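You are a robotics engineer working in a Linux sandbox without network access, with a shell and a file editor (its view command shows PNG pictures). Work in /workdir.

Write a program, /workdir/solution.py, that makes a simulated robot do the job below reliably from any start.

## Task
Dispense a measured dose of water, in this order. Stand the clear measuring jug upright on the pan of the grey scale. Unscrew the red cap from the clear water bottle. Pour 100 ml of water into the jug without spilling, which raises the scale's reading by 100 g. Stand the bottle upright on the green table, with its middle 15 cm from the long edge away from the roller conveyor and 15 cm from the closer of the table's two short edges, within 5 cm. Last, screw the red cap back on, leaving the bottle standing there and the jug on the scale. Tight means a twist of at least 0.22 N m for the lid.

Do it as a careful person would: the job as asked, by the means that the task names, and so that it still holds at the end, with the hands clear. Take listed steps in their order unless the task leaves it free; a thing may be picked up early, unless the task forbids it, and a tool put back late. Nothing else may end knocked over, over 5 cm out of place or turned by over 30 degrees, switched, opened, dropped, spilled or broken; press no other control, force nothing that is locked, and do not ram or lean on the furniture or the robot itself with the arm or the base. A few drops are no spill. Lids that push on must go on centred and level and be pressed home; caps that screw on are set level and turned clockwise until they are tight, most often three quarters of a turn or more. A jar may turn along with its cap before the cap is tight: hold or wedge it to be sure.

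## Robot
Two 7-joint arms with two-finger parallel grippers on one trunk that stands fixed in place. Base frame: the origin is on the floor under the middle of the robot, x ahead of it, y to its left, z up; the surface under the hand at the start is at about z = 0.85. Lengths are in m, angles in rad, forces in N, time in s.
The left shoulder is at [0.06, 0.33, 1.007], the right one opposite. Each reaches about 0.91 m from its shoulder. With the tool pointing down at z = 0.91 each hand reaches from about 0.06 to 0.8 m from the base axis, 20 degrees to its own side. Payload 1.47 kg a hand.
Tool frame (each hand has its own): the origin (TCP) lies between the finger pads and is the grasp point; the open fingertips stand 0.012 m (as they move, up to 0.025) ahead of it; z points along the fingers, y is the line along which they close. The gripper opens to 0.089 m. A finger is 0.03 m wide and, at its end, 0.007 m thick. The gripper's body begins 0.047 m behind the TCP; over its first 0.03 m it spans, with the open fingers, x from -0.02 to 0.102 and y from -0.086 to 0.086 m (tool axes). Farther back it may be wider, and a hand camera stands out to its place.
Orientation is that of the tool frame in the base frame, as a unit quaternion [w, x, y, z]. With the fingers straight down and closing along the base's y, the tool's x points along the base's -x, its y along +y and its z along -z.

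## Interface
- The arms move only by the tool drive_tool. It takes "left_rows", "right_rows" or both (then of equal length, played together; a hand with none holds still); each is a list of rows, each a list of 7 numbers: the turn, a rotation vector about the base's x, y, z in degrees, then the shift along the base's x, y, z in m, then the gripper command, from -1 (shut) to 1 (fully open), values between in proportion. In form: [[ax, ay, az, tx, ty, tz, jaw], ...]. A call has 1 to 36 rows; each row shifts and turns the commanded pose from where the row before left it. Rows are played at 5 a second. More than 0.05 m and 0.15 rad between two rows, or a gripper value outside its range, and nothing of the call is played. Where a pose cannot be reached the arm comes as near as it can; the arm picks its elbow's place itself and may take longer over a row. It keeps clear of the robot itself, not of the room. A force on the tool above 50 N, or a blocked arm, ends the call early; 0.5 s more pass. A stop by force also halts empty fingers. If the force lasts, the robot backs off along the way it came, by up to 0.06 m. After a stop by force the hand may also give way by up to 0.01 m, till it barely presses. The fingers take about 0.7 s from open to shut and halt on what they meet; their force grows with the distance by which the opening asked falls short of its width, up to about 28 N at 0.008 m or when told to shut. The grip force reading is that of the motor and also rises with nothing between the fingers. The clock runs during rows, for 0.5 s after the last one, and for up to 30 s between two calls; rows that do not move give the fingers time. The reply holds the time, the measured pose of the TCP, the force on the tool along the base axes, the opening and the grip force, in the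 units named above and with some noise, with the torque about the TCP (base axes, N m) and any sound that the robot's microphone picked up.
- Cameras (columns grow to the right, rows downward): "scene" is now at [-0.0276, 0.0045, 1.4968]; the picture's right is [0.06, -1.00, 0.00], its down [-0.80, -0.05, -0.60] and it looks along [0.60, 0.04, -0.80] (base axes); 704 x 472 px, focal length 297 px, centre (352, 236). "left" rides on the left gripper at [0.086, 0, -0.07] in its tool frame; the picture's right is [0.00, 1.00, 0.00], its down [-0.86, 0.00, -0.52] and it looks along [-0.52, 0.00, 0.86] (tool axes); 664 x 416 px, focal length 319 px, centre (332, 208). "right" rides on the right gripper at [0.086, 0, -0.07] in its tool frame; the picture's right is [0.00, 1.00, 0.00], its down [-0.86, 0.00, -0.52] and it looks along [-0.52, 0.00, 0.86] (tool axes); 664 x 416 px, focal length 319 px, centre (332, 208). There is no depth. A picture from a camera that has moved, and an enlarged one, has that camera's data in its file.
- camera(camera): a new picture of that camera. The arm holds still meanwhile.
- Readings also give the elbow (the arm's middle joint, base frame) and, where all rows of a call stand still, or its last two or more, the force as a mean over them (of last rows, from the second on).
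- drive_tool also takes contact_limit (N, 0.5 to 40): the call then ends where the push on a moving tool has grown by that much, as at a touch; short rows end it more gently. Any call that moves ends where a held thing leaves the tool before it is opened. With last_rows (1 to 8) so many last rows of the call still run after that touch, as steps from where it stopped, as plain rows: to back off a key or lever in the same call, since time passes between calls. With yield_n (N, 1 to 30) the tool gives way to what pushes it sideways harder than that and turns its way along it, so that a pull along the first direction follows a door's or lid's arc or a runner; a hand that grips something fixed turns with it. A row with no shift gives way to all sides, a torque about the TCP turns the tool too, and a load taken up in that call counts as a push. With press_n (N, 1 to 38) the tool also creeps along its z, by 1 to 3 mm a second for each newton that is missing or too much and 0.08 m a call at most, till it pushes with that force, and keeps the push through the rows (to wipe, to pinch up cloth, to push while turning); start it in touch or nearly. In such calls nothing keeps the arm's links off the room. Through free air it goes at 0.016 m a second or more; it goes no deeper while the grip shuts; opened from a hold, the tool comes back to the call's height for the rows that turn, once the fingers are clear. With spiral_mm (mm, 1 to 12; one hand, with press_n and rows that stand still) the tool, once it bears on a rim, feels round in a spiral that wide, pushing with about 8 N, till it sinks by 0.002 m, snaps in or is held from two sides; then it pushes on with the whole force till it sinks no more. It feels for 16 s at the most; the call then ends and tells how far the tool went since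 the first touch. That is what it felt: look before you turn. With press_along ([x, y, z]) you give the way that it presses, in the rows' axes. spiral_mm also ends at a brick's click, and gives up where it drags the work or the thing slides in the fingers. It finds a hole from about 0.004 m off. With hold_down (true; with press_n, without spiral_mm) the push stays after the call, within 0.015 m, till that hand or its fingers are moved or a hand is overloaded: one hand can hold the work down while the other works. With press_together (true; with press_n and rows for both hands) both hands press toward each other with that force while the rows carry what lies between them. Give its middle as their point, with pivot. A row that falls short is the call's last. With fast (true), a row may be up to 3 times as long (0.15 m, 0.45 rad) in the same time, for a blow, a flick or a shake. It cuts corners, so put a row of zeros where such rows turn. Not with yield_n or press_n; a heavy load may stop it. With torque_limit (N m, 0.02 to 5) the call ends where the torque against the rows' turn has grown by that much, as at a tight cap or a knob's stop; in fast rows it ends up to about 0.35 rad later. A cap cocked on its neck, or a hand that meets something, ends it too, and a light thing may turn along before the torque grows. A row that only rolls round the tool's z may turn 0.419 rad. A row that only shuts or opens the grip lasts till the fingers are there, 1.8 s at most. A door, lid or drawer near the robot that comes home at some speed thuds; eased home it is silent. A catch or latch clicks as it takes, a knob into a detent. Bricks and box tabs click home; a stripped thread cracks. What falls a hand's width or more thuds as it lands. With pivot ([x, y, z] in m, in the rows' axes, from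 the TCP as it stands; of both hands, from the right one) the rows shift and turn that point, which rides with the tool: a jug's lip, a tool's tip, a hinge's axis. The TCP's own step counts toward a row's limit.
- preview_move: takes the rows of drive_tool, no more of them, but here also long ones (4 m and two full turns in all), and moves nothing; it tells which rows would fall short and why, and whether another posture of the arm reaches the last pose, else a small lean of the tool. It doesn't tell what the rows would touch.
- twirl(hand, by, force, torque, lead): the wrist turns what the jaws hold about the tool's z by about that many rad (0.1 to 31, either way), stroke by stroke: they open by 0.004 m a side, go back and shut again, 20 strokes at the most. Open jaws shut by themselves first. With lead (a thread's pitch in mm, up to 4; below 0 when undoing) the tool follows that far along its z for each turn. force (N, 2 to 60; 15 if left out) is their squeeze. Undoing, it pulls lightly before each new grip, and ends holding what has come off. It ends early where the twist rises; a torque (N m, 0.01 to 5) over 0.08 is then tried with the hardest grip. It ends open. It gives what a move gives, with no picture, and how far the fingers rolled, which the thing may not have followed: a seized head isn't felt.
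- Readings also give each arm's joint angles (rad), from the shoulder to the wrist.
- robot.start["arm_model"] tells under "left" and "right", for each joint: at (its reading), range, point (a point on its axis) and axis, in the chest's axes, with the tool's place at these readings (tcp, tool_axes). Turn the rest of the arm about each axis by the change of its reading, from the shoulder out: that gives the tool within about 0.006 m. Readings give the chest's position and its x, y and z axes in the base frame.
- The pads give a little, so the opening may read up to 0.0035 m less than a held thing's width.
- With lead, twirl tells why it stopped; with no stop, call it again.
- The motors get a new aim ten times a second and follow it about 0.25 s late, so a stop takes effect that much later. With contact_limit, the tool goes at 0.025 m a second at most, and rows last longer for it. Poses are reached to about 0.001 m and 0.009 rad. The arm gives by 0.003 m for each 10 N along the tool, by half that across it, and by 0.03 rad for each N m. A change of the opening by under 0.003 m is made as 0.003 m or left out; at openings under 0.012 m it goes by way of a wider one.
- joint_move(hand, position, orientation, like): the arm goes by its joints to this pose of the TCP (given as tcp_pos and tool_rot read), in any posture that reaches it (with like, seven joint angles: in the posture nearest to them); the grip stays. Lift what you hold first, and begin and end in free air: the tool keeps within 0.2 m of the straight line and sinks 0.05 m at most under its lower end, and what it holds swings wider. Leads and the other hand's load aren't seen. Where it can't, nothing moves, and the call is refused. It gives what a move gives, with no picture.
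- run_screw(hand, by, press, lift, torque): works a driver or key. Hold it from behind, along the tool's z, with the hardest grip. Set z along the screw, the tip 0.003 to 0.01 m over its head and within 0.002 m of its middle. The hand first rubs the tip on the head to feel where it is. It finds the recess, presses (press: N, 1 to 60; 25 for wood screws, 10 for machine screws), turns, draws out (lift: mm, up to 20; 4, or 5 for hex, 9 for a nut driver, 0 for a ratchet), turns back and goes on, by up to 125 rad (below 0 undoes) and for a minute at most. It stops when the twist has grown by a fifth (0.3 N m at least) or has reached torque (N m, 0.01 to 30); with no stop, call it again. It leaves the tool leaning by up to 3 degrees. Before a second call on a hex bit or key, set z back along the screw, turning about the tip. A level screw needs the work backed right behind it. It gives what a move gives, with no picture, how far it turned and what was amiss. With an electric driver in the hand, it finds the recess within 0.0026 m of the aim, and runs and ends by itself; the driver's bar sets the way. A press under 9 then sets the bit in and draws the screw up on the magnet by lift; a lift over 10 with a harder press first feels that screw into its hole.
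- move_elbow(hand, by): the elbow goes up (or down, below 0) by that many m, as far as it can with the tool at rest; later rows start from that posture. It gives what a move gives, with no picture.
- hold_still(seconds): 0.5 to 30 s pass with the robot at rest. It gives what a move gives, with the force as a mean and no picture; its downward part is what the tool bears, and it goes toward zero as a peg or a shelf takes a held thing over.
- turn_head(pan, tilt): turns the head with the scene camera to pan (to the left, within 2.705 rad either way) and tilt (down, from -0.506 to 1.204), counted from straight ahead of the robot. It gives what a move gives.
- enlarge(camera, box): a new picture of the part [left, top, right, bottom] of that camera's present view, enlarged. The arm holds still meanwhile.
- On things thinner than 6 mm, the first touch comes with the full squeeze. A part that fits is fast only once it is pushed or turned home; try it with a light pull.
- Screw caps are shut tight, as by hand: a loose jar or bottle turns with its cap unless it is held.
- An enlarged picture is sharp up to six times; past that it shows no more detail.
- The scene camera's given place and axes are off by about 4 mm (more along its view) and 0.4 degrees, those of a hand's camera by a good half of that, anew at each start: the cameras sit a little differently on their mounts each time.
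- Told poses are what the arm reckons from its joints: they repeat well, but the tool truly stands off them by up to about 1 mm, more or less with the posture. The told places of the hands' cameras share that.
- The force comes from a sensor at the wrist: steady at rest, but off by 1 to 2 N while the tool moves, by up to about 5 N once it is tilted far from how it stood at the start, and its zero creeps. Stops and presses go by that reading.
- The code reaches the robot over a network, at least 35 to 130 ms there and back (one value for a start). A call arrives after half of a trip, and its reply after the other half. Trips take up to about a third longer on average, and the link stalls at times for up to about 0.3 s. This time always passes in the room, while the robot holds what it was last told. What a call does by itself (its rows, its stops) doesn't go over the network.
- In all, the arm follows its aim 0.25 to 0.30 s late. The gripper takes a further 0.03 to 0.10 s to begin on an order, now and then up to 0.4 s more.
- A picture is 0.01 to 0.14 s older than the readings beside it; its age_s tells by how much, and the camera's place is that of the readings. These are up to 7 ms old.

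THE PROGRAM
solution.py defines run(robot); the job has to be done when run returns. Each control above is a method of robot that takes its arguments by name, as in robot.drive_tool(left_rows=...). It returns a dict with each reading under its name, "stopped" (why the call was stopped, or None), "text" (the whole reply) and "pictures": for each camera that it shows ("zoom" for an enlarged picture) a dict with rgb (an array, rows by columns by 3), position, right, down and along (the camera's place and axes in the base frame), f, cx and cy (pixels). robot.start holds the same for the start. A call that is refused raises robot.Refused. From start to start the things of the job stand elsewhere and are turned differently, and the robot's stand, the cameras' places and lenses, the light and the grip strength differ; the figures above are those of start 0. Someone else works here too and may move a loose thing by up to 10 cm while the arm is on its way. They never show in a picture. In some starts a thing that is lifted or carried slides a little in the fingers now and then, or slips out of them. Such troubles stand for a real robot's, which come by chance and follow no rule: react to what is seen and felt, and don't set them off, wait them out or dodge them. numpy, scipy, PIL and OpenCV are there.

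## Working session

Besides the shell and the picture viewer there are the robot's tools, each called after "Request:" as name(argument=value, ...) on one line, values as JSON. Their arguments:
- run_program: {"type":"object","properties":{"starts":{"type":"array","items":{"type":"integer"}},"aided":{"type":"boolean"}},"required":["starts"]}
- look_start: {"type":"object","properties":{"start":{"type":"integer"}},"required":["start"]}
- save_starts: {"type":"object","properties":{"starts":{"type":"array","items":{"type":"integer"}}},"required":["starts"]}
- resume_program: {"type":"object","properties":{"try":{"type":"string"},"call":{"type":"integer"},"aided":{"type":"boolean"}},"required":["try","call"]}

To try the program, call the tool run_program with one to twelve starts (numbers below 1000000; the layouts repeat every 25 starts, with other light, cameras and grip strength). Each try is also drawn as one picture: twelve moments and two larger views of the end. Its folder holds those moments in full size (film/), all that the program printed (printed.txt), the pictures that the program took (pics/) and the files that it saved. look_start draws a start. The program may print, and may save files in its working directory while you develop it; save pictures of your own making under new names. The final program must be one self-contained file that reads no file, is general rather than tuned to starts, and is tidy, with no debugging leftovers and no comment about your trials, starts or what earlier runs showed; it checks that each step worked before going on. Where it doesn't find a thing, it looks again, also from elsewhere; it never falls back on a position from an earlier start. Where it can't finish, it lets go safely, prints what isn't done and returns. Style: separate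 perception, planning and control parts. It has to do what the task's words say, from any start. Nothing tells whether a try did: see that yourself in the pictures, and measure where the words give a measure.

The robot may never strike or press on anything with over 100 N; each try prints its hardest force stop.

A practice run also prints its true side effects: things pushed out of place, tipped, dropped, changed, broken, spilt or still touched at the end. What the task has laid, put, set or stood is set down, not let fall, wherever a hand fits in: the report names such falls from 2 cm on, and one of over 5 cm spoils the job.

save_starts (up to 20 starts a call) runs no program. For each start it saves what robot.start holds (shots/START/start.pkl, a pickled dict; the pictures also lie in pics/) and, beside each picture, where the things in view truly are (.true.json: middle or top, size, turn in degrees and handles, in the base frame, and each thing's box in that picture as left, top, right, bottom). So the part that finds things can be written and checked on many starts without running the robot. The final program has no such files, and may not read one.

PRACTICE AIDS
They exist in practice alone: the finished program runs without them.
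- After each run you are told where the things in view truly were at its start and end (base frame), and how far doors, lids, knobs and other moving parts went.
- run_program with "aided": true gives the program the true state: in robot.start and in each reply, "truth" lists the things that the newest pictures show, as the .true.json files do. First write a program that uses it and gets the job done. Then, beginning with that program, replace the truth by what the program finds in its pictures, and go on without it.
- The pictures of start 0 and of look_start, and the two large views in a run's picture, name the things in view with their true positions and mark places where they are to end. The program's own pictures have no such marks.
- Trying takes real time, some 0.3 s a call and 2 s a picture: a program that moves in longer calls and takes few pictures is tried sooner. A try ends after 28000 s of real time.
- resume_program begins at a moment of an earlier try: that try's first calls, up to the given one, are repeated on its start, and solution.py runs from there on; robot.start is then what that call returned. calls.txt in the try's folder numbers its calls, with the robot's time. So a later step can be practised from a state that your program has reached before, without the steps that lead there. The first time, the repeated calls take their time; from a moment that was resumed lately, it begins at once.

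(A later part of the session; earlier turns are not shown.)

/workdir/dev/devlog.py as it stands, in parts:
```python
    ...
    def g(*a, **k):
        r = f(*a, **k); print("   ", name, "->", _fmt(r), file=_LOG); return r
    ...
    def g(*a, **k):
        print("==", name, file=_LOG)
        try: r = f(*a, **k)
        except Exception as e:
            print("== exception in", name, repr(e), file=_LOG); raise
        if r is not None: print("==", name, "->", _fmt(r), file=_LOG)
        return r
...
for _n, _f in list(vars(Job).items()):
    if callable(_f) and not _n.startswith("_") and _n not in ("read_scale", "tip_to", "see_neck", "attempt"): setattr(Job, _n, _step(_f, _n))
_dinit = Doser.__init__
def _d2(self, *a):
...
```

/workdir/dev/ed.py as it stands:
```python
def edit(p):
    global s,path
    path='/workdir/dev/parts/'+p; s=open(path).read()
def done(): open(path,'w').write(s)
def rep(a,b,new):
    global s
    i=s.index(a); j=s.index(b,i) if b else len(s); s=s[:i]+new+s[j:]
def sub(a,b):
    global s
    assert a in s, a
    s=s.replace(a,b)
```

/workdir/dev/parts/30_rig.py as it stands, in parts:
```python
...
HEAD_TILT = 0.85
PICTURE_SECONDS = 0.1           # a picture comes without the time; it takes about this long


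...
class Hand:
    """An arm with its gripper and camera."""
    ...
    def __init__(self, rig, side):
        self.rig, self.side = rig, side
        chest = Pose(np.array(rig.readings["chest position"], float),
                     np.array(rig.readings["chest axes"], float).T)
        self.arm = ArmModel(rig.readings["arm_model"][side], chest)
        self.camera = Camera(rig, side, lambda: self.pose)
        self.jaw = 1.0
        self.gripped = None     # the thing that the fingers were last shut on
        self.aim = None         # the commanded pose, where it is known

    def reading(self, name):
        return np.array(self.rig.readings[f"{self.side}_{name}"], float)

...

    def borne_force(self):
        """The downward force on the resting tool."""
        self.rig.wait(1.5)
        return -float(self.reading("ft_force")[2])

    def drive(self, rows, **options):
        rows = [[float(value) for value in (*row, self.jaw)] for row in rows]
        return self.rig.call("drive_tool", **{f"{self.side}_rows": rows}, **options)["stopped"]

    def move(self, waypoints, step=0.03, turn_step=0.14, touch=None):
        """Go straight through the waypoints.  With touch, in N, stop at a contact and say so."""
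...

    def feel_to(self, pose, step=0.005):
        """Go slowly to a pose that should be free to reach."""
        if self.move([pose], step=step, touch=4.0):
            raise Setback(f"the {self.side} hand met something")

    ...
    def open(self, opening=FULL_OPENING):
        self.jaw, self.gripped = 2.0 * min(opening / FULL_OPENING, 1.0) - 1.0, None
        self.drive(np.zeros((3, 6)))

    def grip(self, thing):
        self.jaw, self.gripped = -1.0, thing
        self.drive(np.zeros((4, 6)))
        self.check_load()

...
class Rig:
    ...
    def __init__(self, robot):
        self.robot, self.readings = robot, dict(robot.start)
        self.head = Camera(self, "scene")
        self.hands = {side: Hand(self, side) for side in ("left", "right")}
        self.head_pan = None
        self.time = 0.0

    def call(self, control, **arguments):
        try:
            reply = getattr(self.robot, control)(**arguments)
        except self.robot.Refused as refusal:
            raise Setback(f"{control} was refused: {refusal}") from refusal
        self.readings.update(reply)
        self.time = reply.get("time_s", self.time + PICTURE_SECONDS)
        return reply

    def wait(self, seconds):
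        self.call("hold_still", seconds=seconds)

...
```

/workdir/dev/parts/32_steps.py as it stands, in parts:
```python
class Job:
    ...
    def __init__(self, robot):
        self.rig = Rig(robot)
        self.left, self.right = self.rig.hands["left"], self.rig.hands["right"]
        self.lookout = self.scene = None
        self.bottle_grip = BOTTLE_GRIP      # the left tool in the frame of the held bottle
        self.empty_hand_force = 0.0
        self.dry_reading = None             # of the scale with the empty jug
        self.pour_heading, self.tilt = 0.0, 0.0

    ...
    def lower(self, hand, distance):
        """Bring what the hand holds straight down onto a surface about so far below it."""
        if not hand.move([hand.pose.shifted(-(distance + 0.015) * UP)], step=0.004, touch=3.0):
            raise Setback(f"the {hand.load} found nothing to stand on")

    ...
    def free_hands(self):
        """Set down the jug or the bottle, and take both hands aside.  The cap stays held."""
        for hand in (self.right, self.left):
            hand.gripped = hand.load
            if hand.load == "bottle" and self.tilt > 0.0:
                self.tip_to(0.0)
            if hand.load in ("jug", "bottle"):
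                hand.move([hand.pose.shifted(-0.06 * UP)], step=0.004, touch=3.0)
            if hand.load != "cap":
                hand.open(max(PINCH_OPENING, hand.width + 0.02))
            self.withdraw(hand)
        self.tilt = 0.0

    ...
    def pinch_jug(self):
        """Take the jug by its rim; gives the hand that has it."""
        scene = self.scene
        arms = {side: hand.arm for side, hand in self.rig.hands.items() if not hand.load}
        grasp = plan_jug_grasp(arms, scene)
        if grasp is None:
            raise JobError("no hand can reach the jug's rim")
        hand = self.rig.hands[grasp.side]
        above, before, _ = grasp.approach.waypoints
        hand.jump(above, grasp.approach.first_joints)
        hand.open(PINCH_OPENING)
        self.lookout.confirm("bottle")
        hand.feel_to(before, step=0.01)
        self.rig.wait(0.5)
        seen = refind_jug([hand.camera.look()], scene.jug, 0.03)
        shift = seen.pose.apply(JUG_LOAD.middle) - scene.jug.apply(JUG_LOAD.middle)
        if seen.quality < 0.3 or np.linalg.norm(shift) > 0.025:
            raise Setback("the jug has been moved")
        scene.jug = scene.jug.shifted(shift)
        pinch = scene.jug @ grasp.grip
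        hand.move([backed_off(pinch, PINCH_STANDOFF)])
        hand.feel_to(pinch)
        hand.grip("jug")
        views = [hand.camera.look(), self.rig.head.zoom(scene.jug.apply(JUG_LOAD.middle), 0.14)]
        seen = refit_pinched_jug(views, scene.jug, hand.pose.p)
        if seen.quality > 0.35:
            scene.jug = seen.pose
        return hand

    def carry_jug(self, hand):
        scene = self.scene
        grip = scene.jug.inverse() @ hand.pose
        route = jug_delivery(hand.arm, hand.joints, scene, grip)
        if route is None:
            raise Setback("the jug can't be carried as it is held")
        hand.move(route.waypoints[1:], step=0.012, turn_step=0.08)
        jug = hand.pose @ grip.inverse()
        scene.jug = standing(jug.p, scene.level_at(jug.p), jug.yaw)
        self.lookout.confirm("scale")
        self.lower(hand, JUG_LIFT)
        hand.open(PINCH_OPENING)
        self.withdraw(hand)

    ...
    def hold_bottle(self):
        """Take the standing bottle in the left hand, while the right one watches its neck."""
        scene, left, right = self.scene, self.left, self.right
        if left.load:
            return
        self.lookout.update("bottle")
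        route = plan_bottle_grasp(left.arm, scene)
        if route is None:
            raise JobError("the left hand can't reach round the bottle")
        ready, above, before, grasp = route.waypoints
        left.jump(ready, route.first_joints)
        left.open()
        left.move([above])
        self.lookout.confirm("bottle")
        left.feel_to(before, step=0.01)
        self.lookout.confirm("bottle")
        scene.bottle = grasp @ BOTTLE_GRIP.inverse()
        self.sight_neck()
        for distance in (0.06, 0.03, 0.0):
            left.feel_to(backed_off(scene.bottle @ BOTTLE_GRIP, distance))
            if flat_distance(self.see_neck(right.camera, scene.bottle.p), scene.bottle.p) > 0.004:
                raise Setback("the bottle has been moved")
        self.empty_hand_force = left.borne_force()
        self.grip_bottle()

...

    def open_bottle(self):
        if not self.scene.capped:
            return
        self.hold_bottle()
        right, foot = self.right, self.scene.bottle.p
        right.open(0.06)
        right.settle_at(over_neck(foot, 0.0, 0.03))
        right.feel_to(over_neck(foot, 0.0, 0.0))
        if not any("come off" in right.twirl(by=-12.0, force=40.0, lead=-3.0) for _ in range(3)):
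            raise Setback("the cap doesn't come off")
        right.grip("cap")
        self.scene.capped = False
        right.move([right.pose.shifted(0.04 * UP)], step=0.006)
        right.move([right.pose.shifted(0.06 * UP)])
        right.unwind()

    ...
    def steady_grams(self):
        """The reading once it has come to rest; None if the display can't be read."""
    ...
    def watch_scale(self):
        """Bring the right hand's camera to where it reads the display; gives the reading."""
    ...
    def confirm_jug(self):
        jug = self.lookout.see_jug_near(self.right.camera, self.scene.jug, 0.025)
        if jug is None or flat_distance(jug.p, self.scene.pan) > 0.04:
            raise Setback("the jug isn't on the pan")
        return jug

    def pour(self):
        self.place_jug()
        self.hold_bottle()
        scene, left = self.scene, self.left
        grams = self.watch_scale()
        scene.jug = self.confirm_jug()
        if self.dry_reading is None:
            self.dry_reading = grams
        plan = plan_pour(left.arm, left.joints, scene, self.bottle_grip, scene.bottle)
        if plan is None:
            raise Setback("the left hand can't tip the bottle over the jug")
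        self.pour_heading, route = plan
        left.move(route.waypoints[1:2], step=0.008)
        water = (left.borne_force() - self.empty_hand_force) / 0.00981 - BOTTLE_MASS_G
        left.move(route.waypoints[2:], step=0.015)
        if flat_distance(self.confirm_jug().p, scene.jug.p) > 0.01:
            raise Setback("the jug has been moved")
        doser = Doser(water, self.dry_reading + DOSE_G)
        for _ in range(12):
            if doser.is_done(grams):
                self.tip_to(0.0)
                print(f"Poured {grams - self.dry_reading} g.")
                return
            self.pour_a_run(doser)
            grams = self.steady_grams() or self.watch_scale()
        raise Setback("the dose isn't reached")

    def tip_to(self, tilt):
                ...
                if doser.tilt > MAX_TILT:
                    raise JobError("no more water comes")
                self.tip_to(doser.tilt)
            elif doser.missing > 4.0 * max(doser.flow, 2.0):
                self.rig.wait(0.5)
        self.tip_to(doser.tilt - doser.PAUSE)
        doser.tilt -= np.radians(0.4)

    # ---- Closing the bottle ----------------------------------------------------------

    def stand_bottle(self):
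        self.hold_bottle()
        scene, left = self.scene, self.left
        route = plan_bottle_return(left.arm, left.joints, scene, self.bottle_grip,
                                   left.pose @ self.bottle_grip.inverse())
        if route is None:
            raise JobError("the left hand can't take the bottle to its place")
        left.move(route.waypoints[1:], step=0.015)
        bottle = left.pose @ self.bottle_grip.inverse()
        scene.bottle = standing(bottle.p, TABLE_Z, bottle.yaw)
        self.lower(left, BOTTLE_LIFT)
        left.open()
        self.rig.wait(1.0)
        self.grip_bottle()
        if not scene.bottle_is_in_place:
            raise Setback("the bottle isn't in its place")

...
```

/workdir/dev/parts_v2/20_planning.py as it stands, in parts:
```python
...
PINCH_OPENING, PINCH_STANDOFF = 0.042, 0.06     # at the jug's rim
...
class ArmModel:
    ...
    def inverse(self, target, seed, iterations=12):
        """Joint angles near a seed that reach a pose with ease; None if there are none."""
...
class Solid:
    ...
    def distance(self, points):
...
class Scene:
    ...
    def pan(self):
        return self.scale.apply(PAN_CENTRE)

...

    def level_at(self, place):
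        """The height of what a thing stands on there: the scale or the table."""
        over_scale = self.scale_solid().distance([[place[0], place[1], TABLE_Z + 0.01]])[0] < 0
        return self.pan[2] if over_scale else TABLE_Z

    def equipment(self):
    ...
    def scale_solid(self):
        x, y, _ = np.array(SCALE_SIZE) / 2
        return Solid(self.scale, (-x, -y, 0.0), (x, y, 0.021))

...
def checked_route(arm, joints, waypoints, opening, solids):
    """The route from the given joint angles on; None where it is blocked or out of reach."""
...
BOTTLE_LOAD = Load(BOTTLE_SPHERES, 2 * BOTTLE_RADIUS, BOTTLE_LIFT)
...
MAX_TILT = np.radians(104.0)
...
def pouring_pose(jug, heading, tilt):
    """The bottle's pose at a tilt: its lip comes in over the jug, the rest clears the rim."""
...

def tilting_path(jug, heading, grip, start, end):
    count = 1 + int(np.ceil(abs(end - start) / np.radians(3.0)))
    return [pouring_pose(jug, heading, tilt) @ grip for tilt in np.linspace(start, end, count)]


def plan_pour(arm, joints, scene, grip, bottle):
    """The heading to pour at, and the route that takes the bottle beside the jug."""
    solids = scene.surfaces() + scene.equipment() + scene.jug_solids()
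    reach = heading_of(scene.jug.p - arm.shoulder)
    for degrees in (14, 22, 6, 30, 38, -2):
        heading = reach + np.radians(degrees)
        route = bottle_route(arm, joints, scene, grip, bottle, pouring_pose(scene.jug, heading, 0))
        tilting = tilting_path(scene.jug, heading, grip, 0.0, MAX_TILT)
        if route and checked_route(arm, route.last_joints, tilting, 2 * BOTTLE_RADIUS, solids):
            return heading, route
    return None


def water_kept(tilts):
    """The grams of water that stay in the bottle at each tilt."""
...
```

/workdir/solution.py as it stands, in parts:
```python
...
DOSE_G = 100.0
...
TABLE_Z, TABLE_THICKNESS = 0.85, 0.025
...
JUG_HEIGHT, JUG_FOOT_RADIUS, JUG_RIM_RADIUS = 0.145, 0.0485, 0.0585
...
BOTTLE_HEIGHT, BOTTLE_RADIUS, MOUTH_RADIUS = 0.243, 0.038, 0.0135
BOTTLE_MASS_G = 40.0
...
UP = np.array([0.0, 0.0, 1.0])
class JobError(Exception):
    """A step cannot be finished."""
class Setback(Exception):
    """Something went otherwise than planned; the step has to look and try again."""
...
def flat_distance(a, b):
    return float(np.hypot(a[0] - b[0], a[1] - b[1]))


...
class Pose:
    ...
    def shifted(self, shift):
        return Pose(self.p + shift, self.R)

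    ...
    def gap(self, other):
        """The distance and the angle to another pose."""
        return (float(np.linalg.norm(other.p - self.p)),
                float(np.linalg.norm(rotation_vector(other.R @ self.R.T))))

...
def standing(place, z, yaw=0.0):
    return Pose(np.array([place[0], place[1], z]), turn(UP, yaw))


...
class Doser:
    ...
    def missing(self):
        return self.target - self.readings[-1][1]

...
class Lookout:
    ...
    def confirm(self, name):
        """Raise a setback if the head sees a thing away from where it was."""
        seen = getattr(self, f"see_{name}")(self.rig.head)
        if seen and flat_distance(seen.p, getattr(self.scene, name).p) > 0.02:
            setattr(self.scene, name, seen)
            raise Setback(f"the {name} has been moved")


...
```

```bash
cd /workdir; cat dev/parts/21_doser.py; cat dev/pour.py; python dev/pour.py runs/021_start107 runs/021_start106 runs/021_start101 runs/021_start109 runs/021_start100| cut -c1-1500
```

```text
class Doser:
    """Chooses the bottle's tilt from the scale's readings, so that the flow tapers off.

    The water is poured in runs.  Each ends a little short, since only a reading at rest
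    can be trusted, and the next one makes up what is missing.
    """

    TILTS = np.radians(np.arange(50.0, 106.0, 2.0))
    KEPT = water_kept(TILTS)
    PAUSE = np.radians(2.5)     # tipping back by this much stops the flow

    def __init__(self, water, target):
        self.target = target
        # The wrist weighs only roughly, so begin well short of where water should come.
        self.tilt = float(np.interp(-(water + 110.0), -self.KEPT, self.TILTS))
        self.readings, self.tipped_at = [], 0.0

    def is_done(self, grams):
        return grams >= self.target - 1

    def begin_run(self, time):
        self.readings, self.tipped_at = [], time

    def note(self, time, grams):
        self.readings.append((time, grams))

    @property
    def missing(self):
        return self.target - self.readings[-1][1]

    @property
    def flow(self):
        """In grams a second."""
        now, grams = self.readings[-1]
        earlier = [reading for reading in self.readings if reading[0] < now - 1.4]
        then, before = earlier[-1] if earlier else self.readings[0]
        return max(0.0, (grams - before) / max(now - then, 0.7))

    def should_pause(self):
        return self.missing <= self.flow * (0.6 + 0.2 * self.flow)

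    def tip_further(self):
        """Raise the tilt if the flow is too weak for what is missing, and say so."""
        now = self.readings[-1][0]
        wanted, patience = np.clip(self.missing / 7.0, 0.5, 6.0), 1.6 * (self.missing < 40)
        if self.flow >= wanted or now < self.tipped_at + patience:
            return False
        grams_per_rad = -np.interp(self.tilt, self.TILTS, np.gradient(self.KEPT, self.TILTS))
        self.tilt += min(np.clip(2.3 * wanted, 7.0, 14.0) / grams_per_rad, 0.025)
        self.tipped_at = now + 0.8
        return True
import sys,re
for d in sys.argv[1:]:
    out=[];t=None
    for l in open(f'/workdir/runs/{d}/log.txt'):
        m=re.match(r'\d+ t=([\d.]+)',l)
        if m:t=m[1]
        if 'doser' in l: out.append(l.strip())
        if 'read_display' in l: out.append(f"[{t}] {l.split()[-1]}")
        if l.startswith('    tilt'): out[-1]+='@'+l.split()[1]
    print(d,' '.join(out))Traceback (most recent call last):
  File "/workdir/dev/pour.py", line 4, in <module>
    for l in open(f'/workdir/runs/{d}/log.txt'):
             ~~~~^^^^^^^^^^^^^^^^^^^^^^^^^^^^^^
FileNotFoundError: [Errno 2] No such file or directory: '/workdir/runs/runs/021_start107/log.txt'
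```

```bash
cd /workdir; python dev/pour.py 021_start107 021_start106 021_start101 021_start109 021_start100| cut -c1-1700
```

```text
021_start107 [170.9] 160 [172.7] 160 doser (530.8460754332314, 260.0) 77.04683665367735@72.05@77.05 [190.5] 160@77.65 [191.6] 160@78.20 [192.7] 160@78.72 [193.8] 160@79.21 [194.8] 160@79.68 [195.9] 160@80.12 [197.0] 160@80.56 [198.1] 160@80.98 [199.1] 160@81.40 [200.2] 164@81.82 [201.3] 171@82.22 [202.4] 180 [203.7] 188 [205.0] 194@82.62 [206.1] 199@83.02 [207.2] 207@83.42 [208.3] 213 [209.6] 227 [209.6] 229 [209.6] 230@80.92 [213.7] 231 [215.5] 231@83.02 [217.6] 231 [218.9] 231 [220.2] 231@83.29 [221.3] 232 [222.6] 233@83.54 [223.7] 234 [225.0] 240 [226.4] 244 [227.8] 248 [229.1] 251 [229.1] 252 [229.1] 252 [229.1] 253 [229.1] 253 [229.1] 253 [229.1] 253 [229.1] 253 [229.1] 253 [229.1] 253 [229.1] 253 [229.1] 253 [229.1] 253 [229.1] 253 [229.1] 253 [229.1] 253 [229.1] 253@83.74 [233.4] 254@83.94 [234.5] 255 [234.5] 255 [234.5] 255 [234.5] 255 [234.5] 255 [234.5] 256 [234.5] 256 [234.5] 256 [234.5] 256 [234.5] 256 [234.5] 257 [234.5] 257 [234.5] 257 [234.5] 257 [234.5] 257 [234.5] 257 [234.5] 258@81.44 [241.0] 258 [242.8] 258@83.54 [244.2] 258 [244.2] 258 [244.2] 258 [244.2] 258 [244.2] 258 [244.2] 258 [244.2] 258 [244.2] 258 [244.2] 258 [244.2] 258 [244.2] 258 [244.2] 258 [244.2] 258 [244.2] 258 [244.2] 258 [244.2] 258 [244.2] 258@83.74 [248.5] 258@83.94 [249.6] 259 [249.6] 259 [249.6] 259 [249.6] 259 [249.6] 259 [249.6] 259 [249.6] 259 [249.6] 259 [249.6] 259 [249.6] 259 [249.6] 259 [249.6] 259 [249.6] 259 [249.6] 259 [249.6] 259@84.14 [253.5] 259@84.34 [254.7] 263@81.84 [257.7] 268 [259.5] 268@0.00
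021_start106 [191.2] 160 [192.9] 160 doser (561.4271151885831, 260.0) 75.58016463036647@70.58@75.58 [208.3] 160@76.32 [209.2] 160@76.99 [210.2] 160@77.59 [211.1] 160@78.15 [212.1] 160@78.67 [213.0] 160@79.16 [214.0] 160@79.63 [214.9] 160@80.08 [215.9] 160@80.52 [216.9] 160@80.95 [217.8] 160@81.37 [218.8] 160@81.78 [219.7] 161@82.18 [220.7] 165@82.59 [221.6] 178 [222.8] 188 [224.1] 195 [225.3] 201@82.98 [226.2] 204@83.38 [227.2] 210@83.77 [228.1] 215@84.17 [229.1] 222 [230.3] 234 [230.3] 235 [230.3] 236 [230.3] 237@81.67 [233.4] 238 [235.2] 238@83.77 [236.3] 238 [237.6] 241 [238.8] 245 [240.0] 248 [241.3] 250 [242.5] 251@83.97 [243.4] 251 [244.7] 252 [244.7] 252 [244.7] 253 [244.7] 253 [244.7] 253 [244.7] 253 [244.7] 253 [244.7] 253 [244.7] 253@84.16 [246.7] 254 [246.7] 254 [246.7] 254 [246.7] 254 [246.7] 254 [246.7] 254 [246.7] 254 [246.7] 254 [246.7] 254 [246.7] 255 [246.7] 255 [246.7] 255 [246.7] 255 [246.7] 255 [246.7] 255 [246.7] 255@84.36 [249.9] 256 [249.9] 256 [249.9] 256 [249.9] 256 [249.9] 256 [249.9] 256 [249.9] 257 [249.9] 257 [249.9] 257 [249.9] 257 [249.9] 257 [249.9] 257 [249.9] 257 [249.9] 257 [249.9] 257 [249.9] 257 [249.9] 257 [249.9] 257 [249.9] 258 [249.9] 258 [249.9] 258 [249.9] 258 [249.9] 258 [249.9] 258 [249.9] 258 [249.9] 258 [249.9] 258 [249.9] 258 [249.9] 258 [249.9] 258 [249.9] 258 [249.9] 258 [249.9] 258 [249.9] 258@84.56 [255.6] 259@84.76 [256.6] 262@82.26 [259.3] 267 [261.0] 267@0.00
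021_start101 [171.5] 160 [173.2] 160 doser (428.9092762487258, 260.0) 80.6255524442452@75.63@80.63 [188.8] 160@81.05 [189.8] 160@81.47 [190.7] 160@81.88 [191.7] 160@82.28 [192.6] 160@82.68 [193.6] 160@83.08 [194.5] 160@83.48 [195.5] 160@83.87 [196.5] 160@84.26 [197.4] 160@84.65 [198.6] 160@85.04 [199.6] 160@85.43 [200.5] 160@85.83 [201.5] 161@86.22 [202.4] 166@86.61 [203.4] 177 [204.6] 188 [205.8] 195 [207.1] 201@87.00 [208.0] 206@87.39 [209.0] 211@87.79 [209.9] 218 [211.2] 228 [212.4] 235 [212.4] 236 [212.4] 236 [212.4] 237 [212.4] 237 [214.2] 242 [215.4] 247 [215.4] 247 [215.4] 248 [215.4] 248 [215.4] 248 [215.4] 249 [215.4] 249 [215.4] 249 [215.4] 250 [215.4] 250 [215.4] 250 [215.4] 250 [215.4] 250 [215.4] 250 [215.4] 251 [215.4] 251 [215.4] 251 [215.4] 251 [219.1] 252@87.99 [220.1] 252 [220.1] 252 [220.1] 253 [220.1] 253 [220.1] 254 [220.1] 254 [220.1] 255 [220.1] 256 [220.1] 256 [220.1] 256 [220.1] 257 [220.1] 257 [220.1] 258@85.49 [224.6] 255 [226.3] 255@87.59 [227.5] 255 [227.5] 255 [227.5] 255 [227.5] 255 [227.5] 255 [227.5] 255 [227.5] 255 [227.5] 255 [227.5] 255 [227.5] 255 [227.5] 255 [227.5] 255 [227.5] 255 [227.5] 255 [227.5] 255 [227.5] 255 [227.5] 255@87.79 [230.9] 255 [230.9] 255 [230.9] 255 [230.9] 255 [230.9] 255 [230.9] 255 [230.9] 255@87.99 [232.7] 255 [232.7] 255 [232.7] 255 [232.7] 255 [232.7] 255 [232.7] 255 [232.7] 255 [232.7] 255 [232.7] 255 [232.7] 255 [232.7] 255 [232.7] 255 [232.7] 256 [232.7] 256@88.19 [235.6] 256 [235.6] 257 [235.6] 257 [235.6] 257 [235.6] 257 [235.6] 257 [235.6] 257 [235.6] 257 [235.6] 257@88.39 [237.9] 258 [237.9] 258 [237.9] 258 [237.9] 258 [237.9] 259 [237.9] 259 [237.9] 259 [237.9] 260@85.89 [241.6] 264 [243.4] 264@0.00
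021_start109 [181.1] 160 [182.8] 160 doser (602.2018348623855, 260.0) 72.87523485638388@67.88@72.88 [199.8] 160@73.95 [200.7] 160@74.89 [201.7] 160@75.71 [202.6] 160@76.44 [203.6] 160@77.09 [204.5] 160@77.69 [205.4] 160@78.24 [206.4] 160@78.75 [207.4] 160@79.24 [208.4] 160@79.71 [209.3] 160@80.16 [210.3] 160@80.59 [211.2] 164@81.02 [212.2] 169@81.43 [213.2] 179 [214.4] 186 [215.6] 192@81.85 [216.6] 197@82.25 [217.5] 205 [218.7] 214 [219.9] 220 [221.2] 226@82.57 [222.1] 230 [223.3] 235 [224.5] 239 [225.8] 241@82.78 [226.7] 241 [227.9] 243 [229.2] 245@82.98 [230.1] 246 [231.3] 250 [232.6] 254 [232.6] 255 [232.6] 255 [232.6] 255 [232.6] 256@80.48 [235.9] 253 [237.6] 253@82.58 [239.0] 253 [239.0] 253 [239.0] 253 [239.0] 253 [239.0] 253 [239.0] 253 [239.0] 253 [239.0] 253 [239.0] 253 [239.0] 253 [239.0] 253 [239.0] 253 [239.0] 253 [239.0] 253 [239.0] 254 [239.0] 254 [239.0] 254@82.78 [242.1] 254 [242.1] 254 [242.1] 254 [242.1] 254 [242.1] 254 [242.1] 254 [242.1] 254 [242.1] 254 [242.1] 254 [242.1] 254@82.98 [244.4] 254 [244.4] 254 [244.4] 254 [244.4] 254 [244.4] 254 [244.4] 254 [244.4] 254 [244.4] 254 [244.4] 254 [244.4] 254 [244.4] 254@83.18 [246.9] 255 [246.9] 255 [246.9] 255 [246.9] 255 [246.9] 255 [246.9] 256 [246.9] 257 [246.9] 257 [246.9] 258 [246.9] 258 [246.9] 259@80.68 [251.3] 262 [253.1] 262@0.00
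021_start100 [164.5] 160 [166.2] 160 doser (541.039755351682, 260.0) 76.59395638792212@71.59@76.59 [182.9] 160@77.23 [183.7] 160 [184.9] 160@77.82 [185.7] 160 [186.9] 160@78.36 [187.8] 160@78.87 [188.6] 160 [189.8] 160@79.35 [190.6] 160 [191.8] 160@79.81 [192.6] 160 [193.8] 160@80.26 [194.7] 160@80.69 [195.6] 160@81.11 [196.4] 161@81.53 [197.4] 166@81.94 [198.4] 176 [199.5] 185 [200.7] 192 [201.8] 197@82.34 [202.7] 200@82.74 [203.6] 206@83.14 [204.5] 214 [205.6] 222 [206.7] 228 [207.9] 233 [209.0] 239 [210.2] 245 [210.2] 245 [210.2] 245 [210.2] 246 [210.2] 246 [210.2] 246 [210.2] 247 [210.2] 247 [210.2] 247 [210.2] 248 [210.2] 248 [210.2] 248 [210.2] 248 [210.2] 249 [210.2] 249 [210.2] 250 [210.2] 250 [210.2] 250 [210.2] 250 [210.2] 250 [210.2] 251 [210.2] 251 [210.2] 251 [210.2] 251 [210.2] 251 [213.6] 252@83.34 [214.5] 253 [214.5] 253 [214.5] 253 [214.5] 253 [214.5] 253 [214.5] 253 [214.5] 253 [214.5] 253 [214.5] 254 [214.5] 254 [214.5] 254 [214.5] 254 [214.5] 255 [214.5] 256 [214.5] 256 [214.5] 257@80.84 [218.7] 254 [220.3] 254@82.94 [221.4] 254 [221.4] 254 [221.4] 254 [221.4] 254 [221.4] 254 [221.4] 254 [221.4] 254 [221.4] 254 [221.4] 254 [221.4] 254 [221.4] 254 [221.4] 254 [221.4] 254 [221.4] 254 [221.4] 254 [221.4] 254 [221.4] 254@83.14 [223.9] 254 [223.9] 254 [223.9] 254 [223.9] 254 [223.9] 254 [223.9] 254 [223.9] 254 [223.9] 255 [223.9] 255 [223.9] 255 [223.9] 255 [223.9] 255 [223.9] 255 [223.9] 255 [223.9] 255 [223.9] 255@83.34 [226.5] 255 [226.5] 255 [226.5] 255 [226.5] 255 [226.5] 255 [226.5] 255 [226.5] 255 [226.5] 255 [226.5] 255 [226.5] 255 [226.5] 255 [226.5] 255 [226.5] 255 [226.5] 255@83.54 [228.7] 255 [228.7] 255 [228.7] 255 [228.7] 255 [228.7] 255 [228.
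```

```bash
cd /workdir; for r in 107 106 101 109; do echo $r; awk '/^    tilt/{printf "%s>%s(%s) ", $2,$3,last} /read_display/{last=$3}' runs/021_start$r/log.txt | tr ' ' '\n' | tail -22 | tr '\n' ' '; echo; done
```

```text
107
80.56>80.42(160) 80.98>81.04(160) 81.40>81.38(160) 81.82>81.61(164) 82.22>82.01(171) 82.62>82.76(194) 83.02>82.76(199) 83.42>83.70(207) 80.92>80.99(230) 83.02>83.01(231) 83.29>83.30(231) 83.54>83.53(233) 83.74>83.80(253) 83.94>83.80(254) 81.44>81.69(258) 83.54>83.63(258) 83.74>83.63(258) 83.94>83.91(258) 84.14>84.09(259) 84.34>84.43(259) 81.84>81.95(263) 0.00>0.04(268) 
106
79.16>79.25(160) 79.63>79.47(160) 80.08>80.18(160) 80.52>80.41(160) 80.95>80.86(160) 81.37>81.31(160) 81.78>81.43(160) 82.18>82.48(161) 82.59>82.48(165) 82.98>82.88(201) 83.38>83.27(204) 83.77>83.61(210) 84.17>84.21(215) 81.67>81.67(237) 83.77>83.74(238) 83.97>83.85(251) 84.16>84.08(253) 84.36>84.08(255) 84.56>84.42(258) 84.76>84.70(259) 82.26>82.37(262) 0.00>0.12(267) 
101
83.08>82.78(160) 83.48>83.07(160) 83.87>83.63(160) 84.26>83.86(160) 84.65>84.45(160) 85.04>84.74(160) 85.43>85.08(160) 85.83>85.37(160) 86.22>85.99(161) 86.61>86.33(166) 87.00>86.75(201) 87.39>86.98(206) 87.79>87.38(211) 87.99>87.71(252) 85.49>85.13(258) 87.59>87.37(255) 87.79>87.37(255) 87.99>87.71(255) 88.19>87.71(256) 88.39>88.13(257) 85.89>85.66(260) 0.00>0.16(264) 
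109
77.09>76.86(160) 77.69>77.65(160) 78.24>77.71(160) 78.75>78.42(160) 79.24>79.21(160) 79.71>79.21(160) 80.16>79.99(160) 80.59>80.20(160) 81.02>80.93(164) 81.43>80.93(169) 81.85>81.71(192) 82.25>81.93(197) 82.57>82.20(226) 82.78>82.43(241) 82.98>82.81(245) 80.48>80.21(256) 82.58>82.39(253) 82.78>82.39(254) 82.98>82.72(254) 83.18>83.02(254) 80.68>80.60(259) 0.00>0.41(262) 
```

```bash
cd /workdir; cat > dev/parts/21_doser.py <<'EOF'


class Doser:
    """Chooses the tilt and the length of each dash of water from the scale's readings.

    Only a reading at rest can be trusted, so the water comes in dashes, and each is too
    short to give more than what is missing.
    """

    TILTS = np.radians(np.arange(50.0, 106.0, 2.0))
    KEPT = water_kept(TILTS)
    PAUSE = np.radians(3.0)     # tipping back by this much stops the flow

    def __init__(self, water, missing):
        self.missing = missing
        # The wrist weighs only roughly, so begin well short of where water should come.
        self.kept = water + 110.0

    @property
    def is_done(self):
        return self.missing <= 1

    @property
    def tilt(self):
        return float(np.interp(-self.kept, -self.KEPT, self.TILTS))

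    @property
    def seconds(self):
        return float(np.clip(self.missing / 8.0, 0.4, 3.0))

    def note(self, missing):
        """Take in what is missing after a dash, and tip further if the flow was weak."""
        flow, self.missing = (self.missing - missing) / self.seconds, missing
        if flow < np.clip(missing / 8.0, 1.5, 6.0):
            self.kept -= np.clip(0.35 * missing, 6.0, 35.0)
EOF
cat > /tmp/e.py <<'EOF'
exec(open('/workdir/dev/ed.py').read())
edit('30_rig.py')
sub('''PICTURE_SECONDS = 0.1           # a picture comes without the time; it takes about this long
''','''ROWS_PER_SECOND = 5
''')
sub('''        self.time = 0.0
''','')
sub('''        self.time = reply.get("time_s", self.time + PICTURE_SECONDS)
''','')
sub('''        self.aim = None         # the commanded pose, where it is known
''','''        self.aim = None         # the commanded pose, where it is known
        self.empty_force = np.zeros(3)      # on the tool before it last gripped
''')
rep('    def borne_force','    def drive','''    def resting_force(self, seconds=0.5):
        self.rig.wait(seconds)
        return self.reading("mean force")

''')
sub('''    def feel_to(self''','''    def lift(self, pose):
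        """Raise the gripped thing to a pose; gives its weight."""
        self.move([pose], step=0.008)
        weight = float((self.empty_force - self.resting_force(1.0))[2])
        if weight < 0.8:
            raise Setback(f"the {self.load} doesn't hang on the {self.side} hand")
        return weight

    def carry(self, waypoints):
        """Take a lifted thing through the waypoints; False where it slips or meets something.

        Fingers that let a thing slip may catch it again, so the opening alone doesn't tell.
        """
        force = self.resting_force()
        for pose in waypoints:
            drift = 3.0 * self.pose.gap(pose)[1]        # of the reading, as the tool turns
            if self.move([pose], step=0.012, turn_step=0.08, touch=3.0):
                return False
            before, force = force, self.resting_force()
            if np.linalg.norm(force - before) > 1.1 + drift:
                return False
        return True

    def feel_to(self''')
sub('''        self.jaw, self.gripped = -1.0, thing
''','''        self.empty_force = self.resting_force(1.0)
        self.jaw, self.gripped = -1.0, thing
''')
done()
edit('20_planning.py')
sub('''        over_scale = self.scale_solid().distance([[place[0], place[1], TABLE_Z + 0.01]])[0] < 0
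        return self.pan[2] if over_scale else TABLE_Z
''','''        return self.pan[2] if self.distance_to_scale(place) < 0.0 else TABLE_Z
''')
sub('''    def level_at(self''','''    def distance_to_scale(self, place):
        return float(self.scale_solid().distance([[place[0], place[1], TABLE_Z + 0.01]])[0])

    def level_at(self''')
done()
edit('32_steps.py')
sub('''        self.empty_hand_force = 0.0
''','')
rep('        hand.move(route.waypoints[1:], step=0.012, turn_step=0.08)','        hand.open(PINCH_OPENING)\n        self.withdraw','''        _, lifted, *onward = route.waypoints
        hand.lift(lifted)
        if not hand.carry(onward):
            scene.jug = hand.pose @ grip.inverse()
            if scene.distance_to_scale(scene.jug.p) > JUG_FOOT_RADIUS - 0.005:
                raise Setback("the jug has slipped or met something")
            # It would topple if it were let go on the scale's edge.
            hand.move([pose.shifted(0.03 * UP) for pose in (hand.pose, onward[-1])], step=0.008)
        jug = hand.pose @ grip.inverse()
        scene.jug = standing(jug.p, scene.level_at(jug.p), jug.yaw)
        self.lookout.confirm("scale")
        self.lower(hand, jug.p[2] - scene.jug.p[2])
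''')
sub('''        self.empty_hand_force = left.borne_force()
''','')
sub('''    def open_bottle(self):''','''    def carry_bottle(self, route):
        """Take the held bottle along a route; gives the grams of water in it."""
        _, lifted, *onward = route.waypoints
        water = self.left.lift(lifted) / 0.00981 - BOTTLE_MASS_G
        arrived = self.left.carry(onward)
        bottle = self.left.pose @ self.bottle_grip.inverse()
        self.scene.bottle = standing(bottle.p, TABLE_Z, bottle.yaw)
        if not arrived:
            raise Setback("the bottle has slipped or met something")
        return water

    def open_bottle(self):''')
rep('        left.move(route.waypoints[1:2], step=0.008)','    # ---- Closing','''        water = self.carry_bottle(route)
        if flat_distance(self.confirm_jug().p, scene.jug.p) > 0.01:
            raise Setback("the jug has been moved")
        doser = Doser(water, self.dry_reading + DOSE_G - grams)
        while not doser.is_done:
            if doser.tilt >= MAX_TILT:
                raise JobError("no more water comes")
            self.pour_a_dash(doser)
            grams = self.steady_grams() or self.watch_scale()
            doser.note(self.dry_reading + DOSE_G - grams)
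        self.tip_through([0.0], 0.06)
        print(f"Poured {grams - self.dry_reading} g.")

    def tip_through(self, tilts, turn_step):
        """Tip the bottle to each tilt in turn; one that is repeated is held for a row."""
        path = []
        for start, end in zip([self.tilt] + tilts, tilts):
            path += tilting_path(self.scene.jug, self.pour_heading, self.bottle_grip, start, end)
        try:
            self.left.move(path, step=0.015, turn_step=turn_step)
        except Setback:
            self.tilt = (self.left.pose @ self.bottle_grip.inverse()).tilt
            raise
        self.tilt = tilts[-1]

    def pour_a_dash(self, doser):
        resting = doser.tilt - doser.PAUSE
        if self.tilt < resting - doser.PAUSE:
            self.tip_through([resting - doser.PAUSE], 0.06)
        held = [doser.tilt] * round(doser.seconds * ROWS_PER_SECOND)
        self.tip_through([doser.tilt] + held + [resting], 0.03)

''')
sub('self.tip_to(0.0)','self.tip_through([0.0], 0.06)')
rep('        left.move(route.waypoints[1:], step=0.015)\n        bottle =','        self.lower(left','''        self.carry_bottle(route)
''')
done()
edit('20_planning.py')
rep('def tilting_path','def plan_pour','''def tilting_path(jug, heading, grip, start, end):
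    """The tool's poses that take the bottle on from one tilt to another."""
    count = max(1, int(np.ceil(abs(end - start) / np.radians(3.4))))
    return [pouring_pose(jug, heading, tilt) @ grip
            for tilt in np.linspace(start, end, count + 1)[1:]]


''')
sub('''        tilting = tilting_path(scene.jug, heading, grip, 0.0, MAX_TILT)
        if route and checked_route(arm, route.last_joints, tilting, 2 * BOTTLE_RADIUS, solids):
''','''        tilting = tilting_path(scene.jug, heading, grip, 0.0, MAX_TILT)
        if route and checked_route(arm, route.last_joints, tilting, BOTTLE_LOAD.opening, solids):
''')
done()
s=open('/workdir/dev/devlog.py').read()
s=s[:s.index('_dinit = ')]+'''_dn = Doser.note
def _dn2(self, missing):
    print(f"    DASH {np.degrees(self.tilt):.2f} {self.seconds:.1f}s kept {self.kept:.0f} -> missing {missing}", file=_LOG); _dn(self, missing)
Doser.note = _dn2
_rf = Hand.resting_force
def _rf2(self, *a):
    r = _rf(self, *a); print("    REST", self.side, self.load, r, file=_LOG); return r
Hand.resting_force = _rf2
'''
s=s.replace('"tip_to"','"tip_through", "steady_grams", "pour_a_dash"')
open('/workdir/dev/devlog.py','w').write(s)
EOF
python /tmp/e.py; dev/build.sh dev; grep -n "tip_to\|rig.time\|borne" solution.py; python - <<'EOF'
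exec(open('/workdir/dev/ld.py').read())
print(np.c_[np.degrees(Doser.TILTS),Doser.KEPT].round().astype(int).T)
EOF
grep -m2 "mean force" runs/021_start111/log.txt | cut -c1-200; cat runs/020_start15/printed.txt | grep -i mean
```

```text
2042 solution.py
[[ 50  52  54  56  58  60  62  64  66  68  70  72  74  76  78  80  82  84  86  88  90  92  94  96  98 100 102 104]
 [813 812 810 808 804 798 791 783 772 759 743 723 698 664 619 560 493 423 352 281 212 148  91  48  24  12   5   1]]
left_mean force: [-0.33, -0.1, -0.27]
right_mean force: [0.07, 0.15, 6.58]
```

Request:
run_program(starts=[111,107,106,103], aided=true)

```text
start 111: the program ran to its end; ended at 496 s after 289 calls; force stops 0; side effects: none; picture: runs/023_start111/film.png
truly, at the start (base frame, m): measuring jug middle [0.398, 0.229, 0.922], turned -55.0 degrees; kitchen scale pan top [0.65, 0.052, 0.868], turned 180.0 degrees; deionised water bottle middle [0.433, -0.089, 0.971], turned 61.0 degrees; deburring table top [0.45, 0.18, 0.85], turned -180.0 degrees; lid middle [0.433, -0.089, 1.085], turned 60.0 degrees; kitchen scale tare button middle [0.595, 0.156, 0.869], slid to -0.0 (shut 0.0, open 0.002)
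truly, at the end (base frame, m): measuring jug middle [0.67, 0.04, 0.94], turned -39.0 degrees; kitchen scale pan top [0.65, 0.052, 0.868], turned -180.0 degrees; deionised water bottle middle [0.441, -0.151, 0.971], turned 53.0 degrees; deburring table top [0.45, 0.18, 0.85], turned -180.0 degrees; lid middle [0.441, -0.151, 1.086], turned -51.0 degrees
truly, parts that move: kitchen scale tare button slides from 0 (shut) to 2 (open) mm: -0 at the start, -0 to -0 on the way, -0 at the end; abrasive disc turns from 0 (shut) to 360 (open) degrees: 0 at the start, 0 to 0 on the way, 0 at the end; deburrer switch turns from 0 (shut) to 60 (open) degrees: 0 at the start, 0 to 0 on the way, 0 at the end
Poured 100 g.
All steps are done.

start 107: the program ran to its end; ended at 497 s after 271 calls; force stops 0; side effects: none; picture: runs/023_start107/film.png
truly, at the start (base frame, m): measuring jug middle [0.582, 0.245, 0.922], turned -95.0 degrees; kitchen scale pan top [0.65, 0.002, 0.868], turned 180.0 degrees; deionised water bottle middle [0.474, -0.086, 0.971], turned 178.0 degrees; deburring table top [0.45, 0.13, 0.85], turned 180.0 degrees; lid middle [0.474, -0.086, 1.085], turned 178.0 degrees; kitchen scale tare button middle [0.595, 0.106, 0.869], slid to -0.0 (shut 0.0, open 0.002); silver tube sample middle [0.491, 0.398, 0.87], turned -83.0 degrees
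truly, at the end (base frame, m): measuring jug middle [0.662, -0.009, 0.94], turned -45.0 degrees; kitchen scale pan top [0.65, 0.002, 0.868], turned 180.0 degrees; deionised water bottle middle [0.438, -0.202, 0.971], turned 170.0 degrees; deburring table top [0.45, 0.13, 0.85], turned 180.0 degrees; lid middle [0.438, -0.202, 1.086], turned 69.0 degrees
truly, parts that move: kitchen scale tare button slides from 0 (shut) to 2 (open) mm: -0 at the start, -0 to -0 on the way, -0 at the end; abrasive disc turns from 0 (shut) to 360 (open) degrees: 0 at the start, 0 to 0 on the way, 0 at the end; deburrer switch turns from 0 (shut) to 60 (open) degrees: 0 at the start, 0 to 0 on the way, 0 at the end
Poured 99 g.
All steps are done.

start 106: the program ran to its end; ended at 500 s after 292 calls; force stops 0; side effects: none; picture: runs/023_start106/film.png
truly, at the start (base frame, m): measuring jug middle [0.451, 0.164, 0.922], turned -12.0 degrees; kitchen scale pan top [0.65, 0.052, 0.868], turned 180.0 degrees; deionised water bottle middle [0.48, -0.088, 0.971], turned -25.0 degrees; deburring table top [0.45, 0.18, 0.85], turned -180.0 degrees; lid middle [0.48, -0.088, 1.085], turned -25.0 degrees
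truly, at the end (base frame, m): measuring jug middle [0.659, 0.051, 0.94], turned -17.0 degrees; kitchen scale pan top [0.65, 0.052, 0.868], turned -180.0 degrees; deionised water bottle middle [0.436, -0.151, 0.971], turned -35.0 degrees; deburring table top [0.45, 0.18, 0.85], turned -180.0 degrees; lid middle [0.436, -0.151, 1.086], turned -134.0 degrees
truly, parts that move: kitchen scale tare button slides from 0 (shut) to 2 (open) mm: -0 at the start, -0 to -0 on the way, -0 at the end; abrasive disc turns from 0 (shut) to 360 (open) degrees: 0 at the start, 0 to 0 on the way, 0 at the end
Poured 99 g.
All steps are done.

start 103: the program ran to its end; ended at 568 s after 329 calls; force stops 0; side effects: none; picture: runs/023_start103/film.png
truly, at the start (base frame, m): measuring jug middle [0.497, 0.177, 0.898], turned 137.0 degrees; kitchen scale pan top [0.65, 0.002, 0.868], turned 180.0 degrees; deionised water bottle middle [0.441, -0.013, 0.971], turned -136.0 degrees; deburring table top [0.45, 0.13, 0.85], turned 180.0 degrees; lid middle [0.441, -0.013, 1.085], turned -136.0 degrees; silver tube sample middle [0.491, 0.398, 0.87], turned -83.0 degrees; kitchen scale tare button middle [0.595, 0.106, 0.869], slid to -0.0 (shut 0.0, open 0.002)
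truly, at the end (base frame, m): measuring jug middle [0.665, -0.004, 0.94], turned -45.0 degrees; kitchen scale pan top [0.65, 0.002, 0.868], turned 180.0 degrees; deionised water bottle middle [0.441, -0.197, 0.971], turned -148.0 degrees; deburring table top [0.45, 0.13, 0.85], turned 180.0 degrees; lid middle [0.441, -0.197, 1.086], turned 117.0 degrees
truly, parts that move: kitchen scale tare button slides from 0 (shut) to 2 (open) mm: -0 at the start, -0 to -0 on the way, -0 at the end; abrasive disc turns from 0 (shut) to 360 (open) degrees: 0 at the start, 0 to 0 on the way, 0 at the end; deburrer switch turns from 0 (shut) to 60 (open) degrees: 0 at the start, 0 to 0 on the way, 0 at the end
Poured 99 g.
All steps are done.
```

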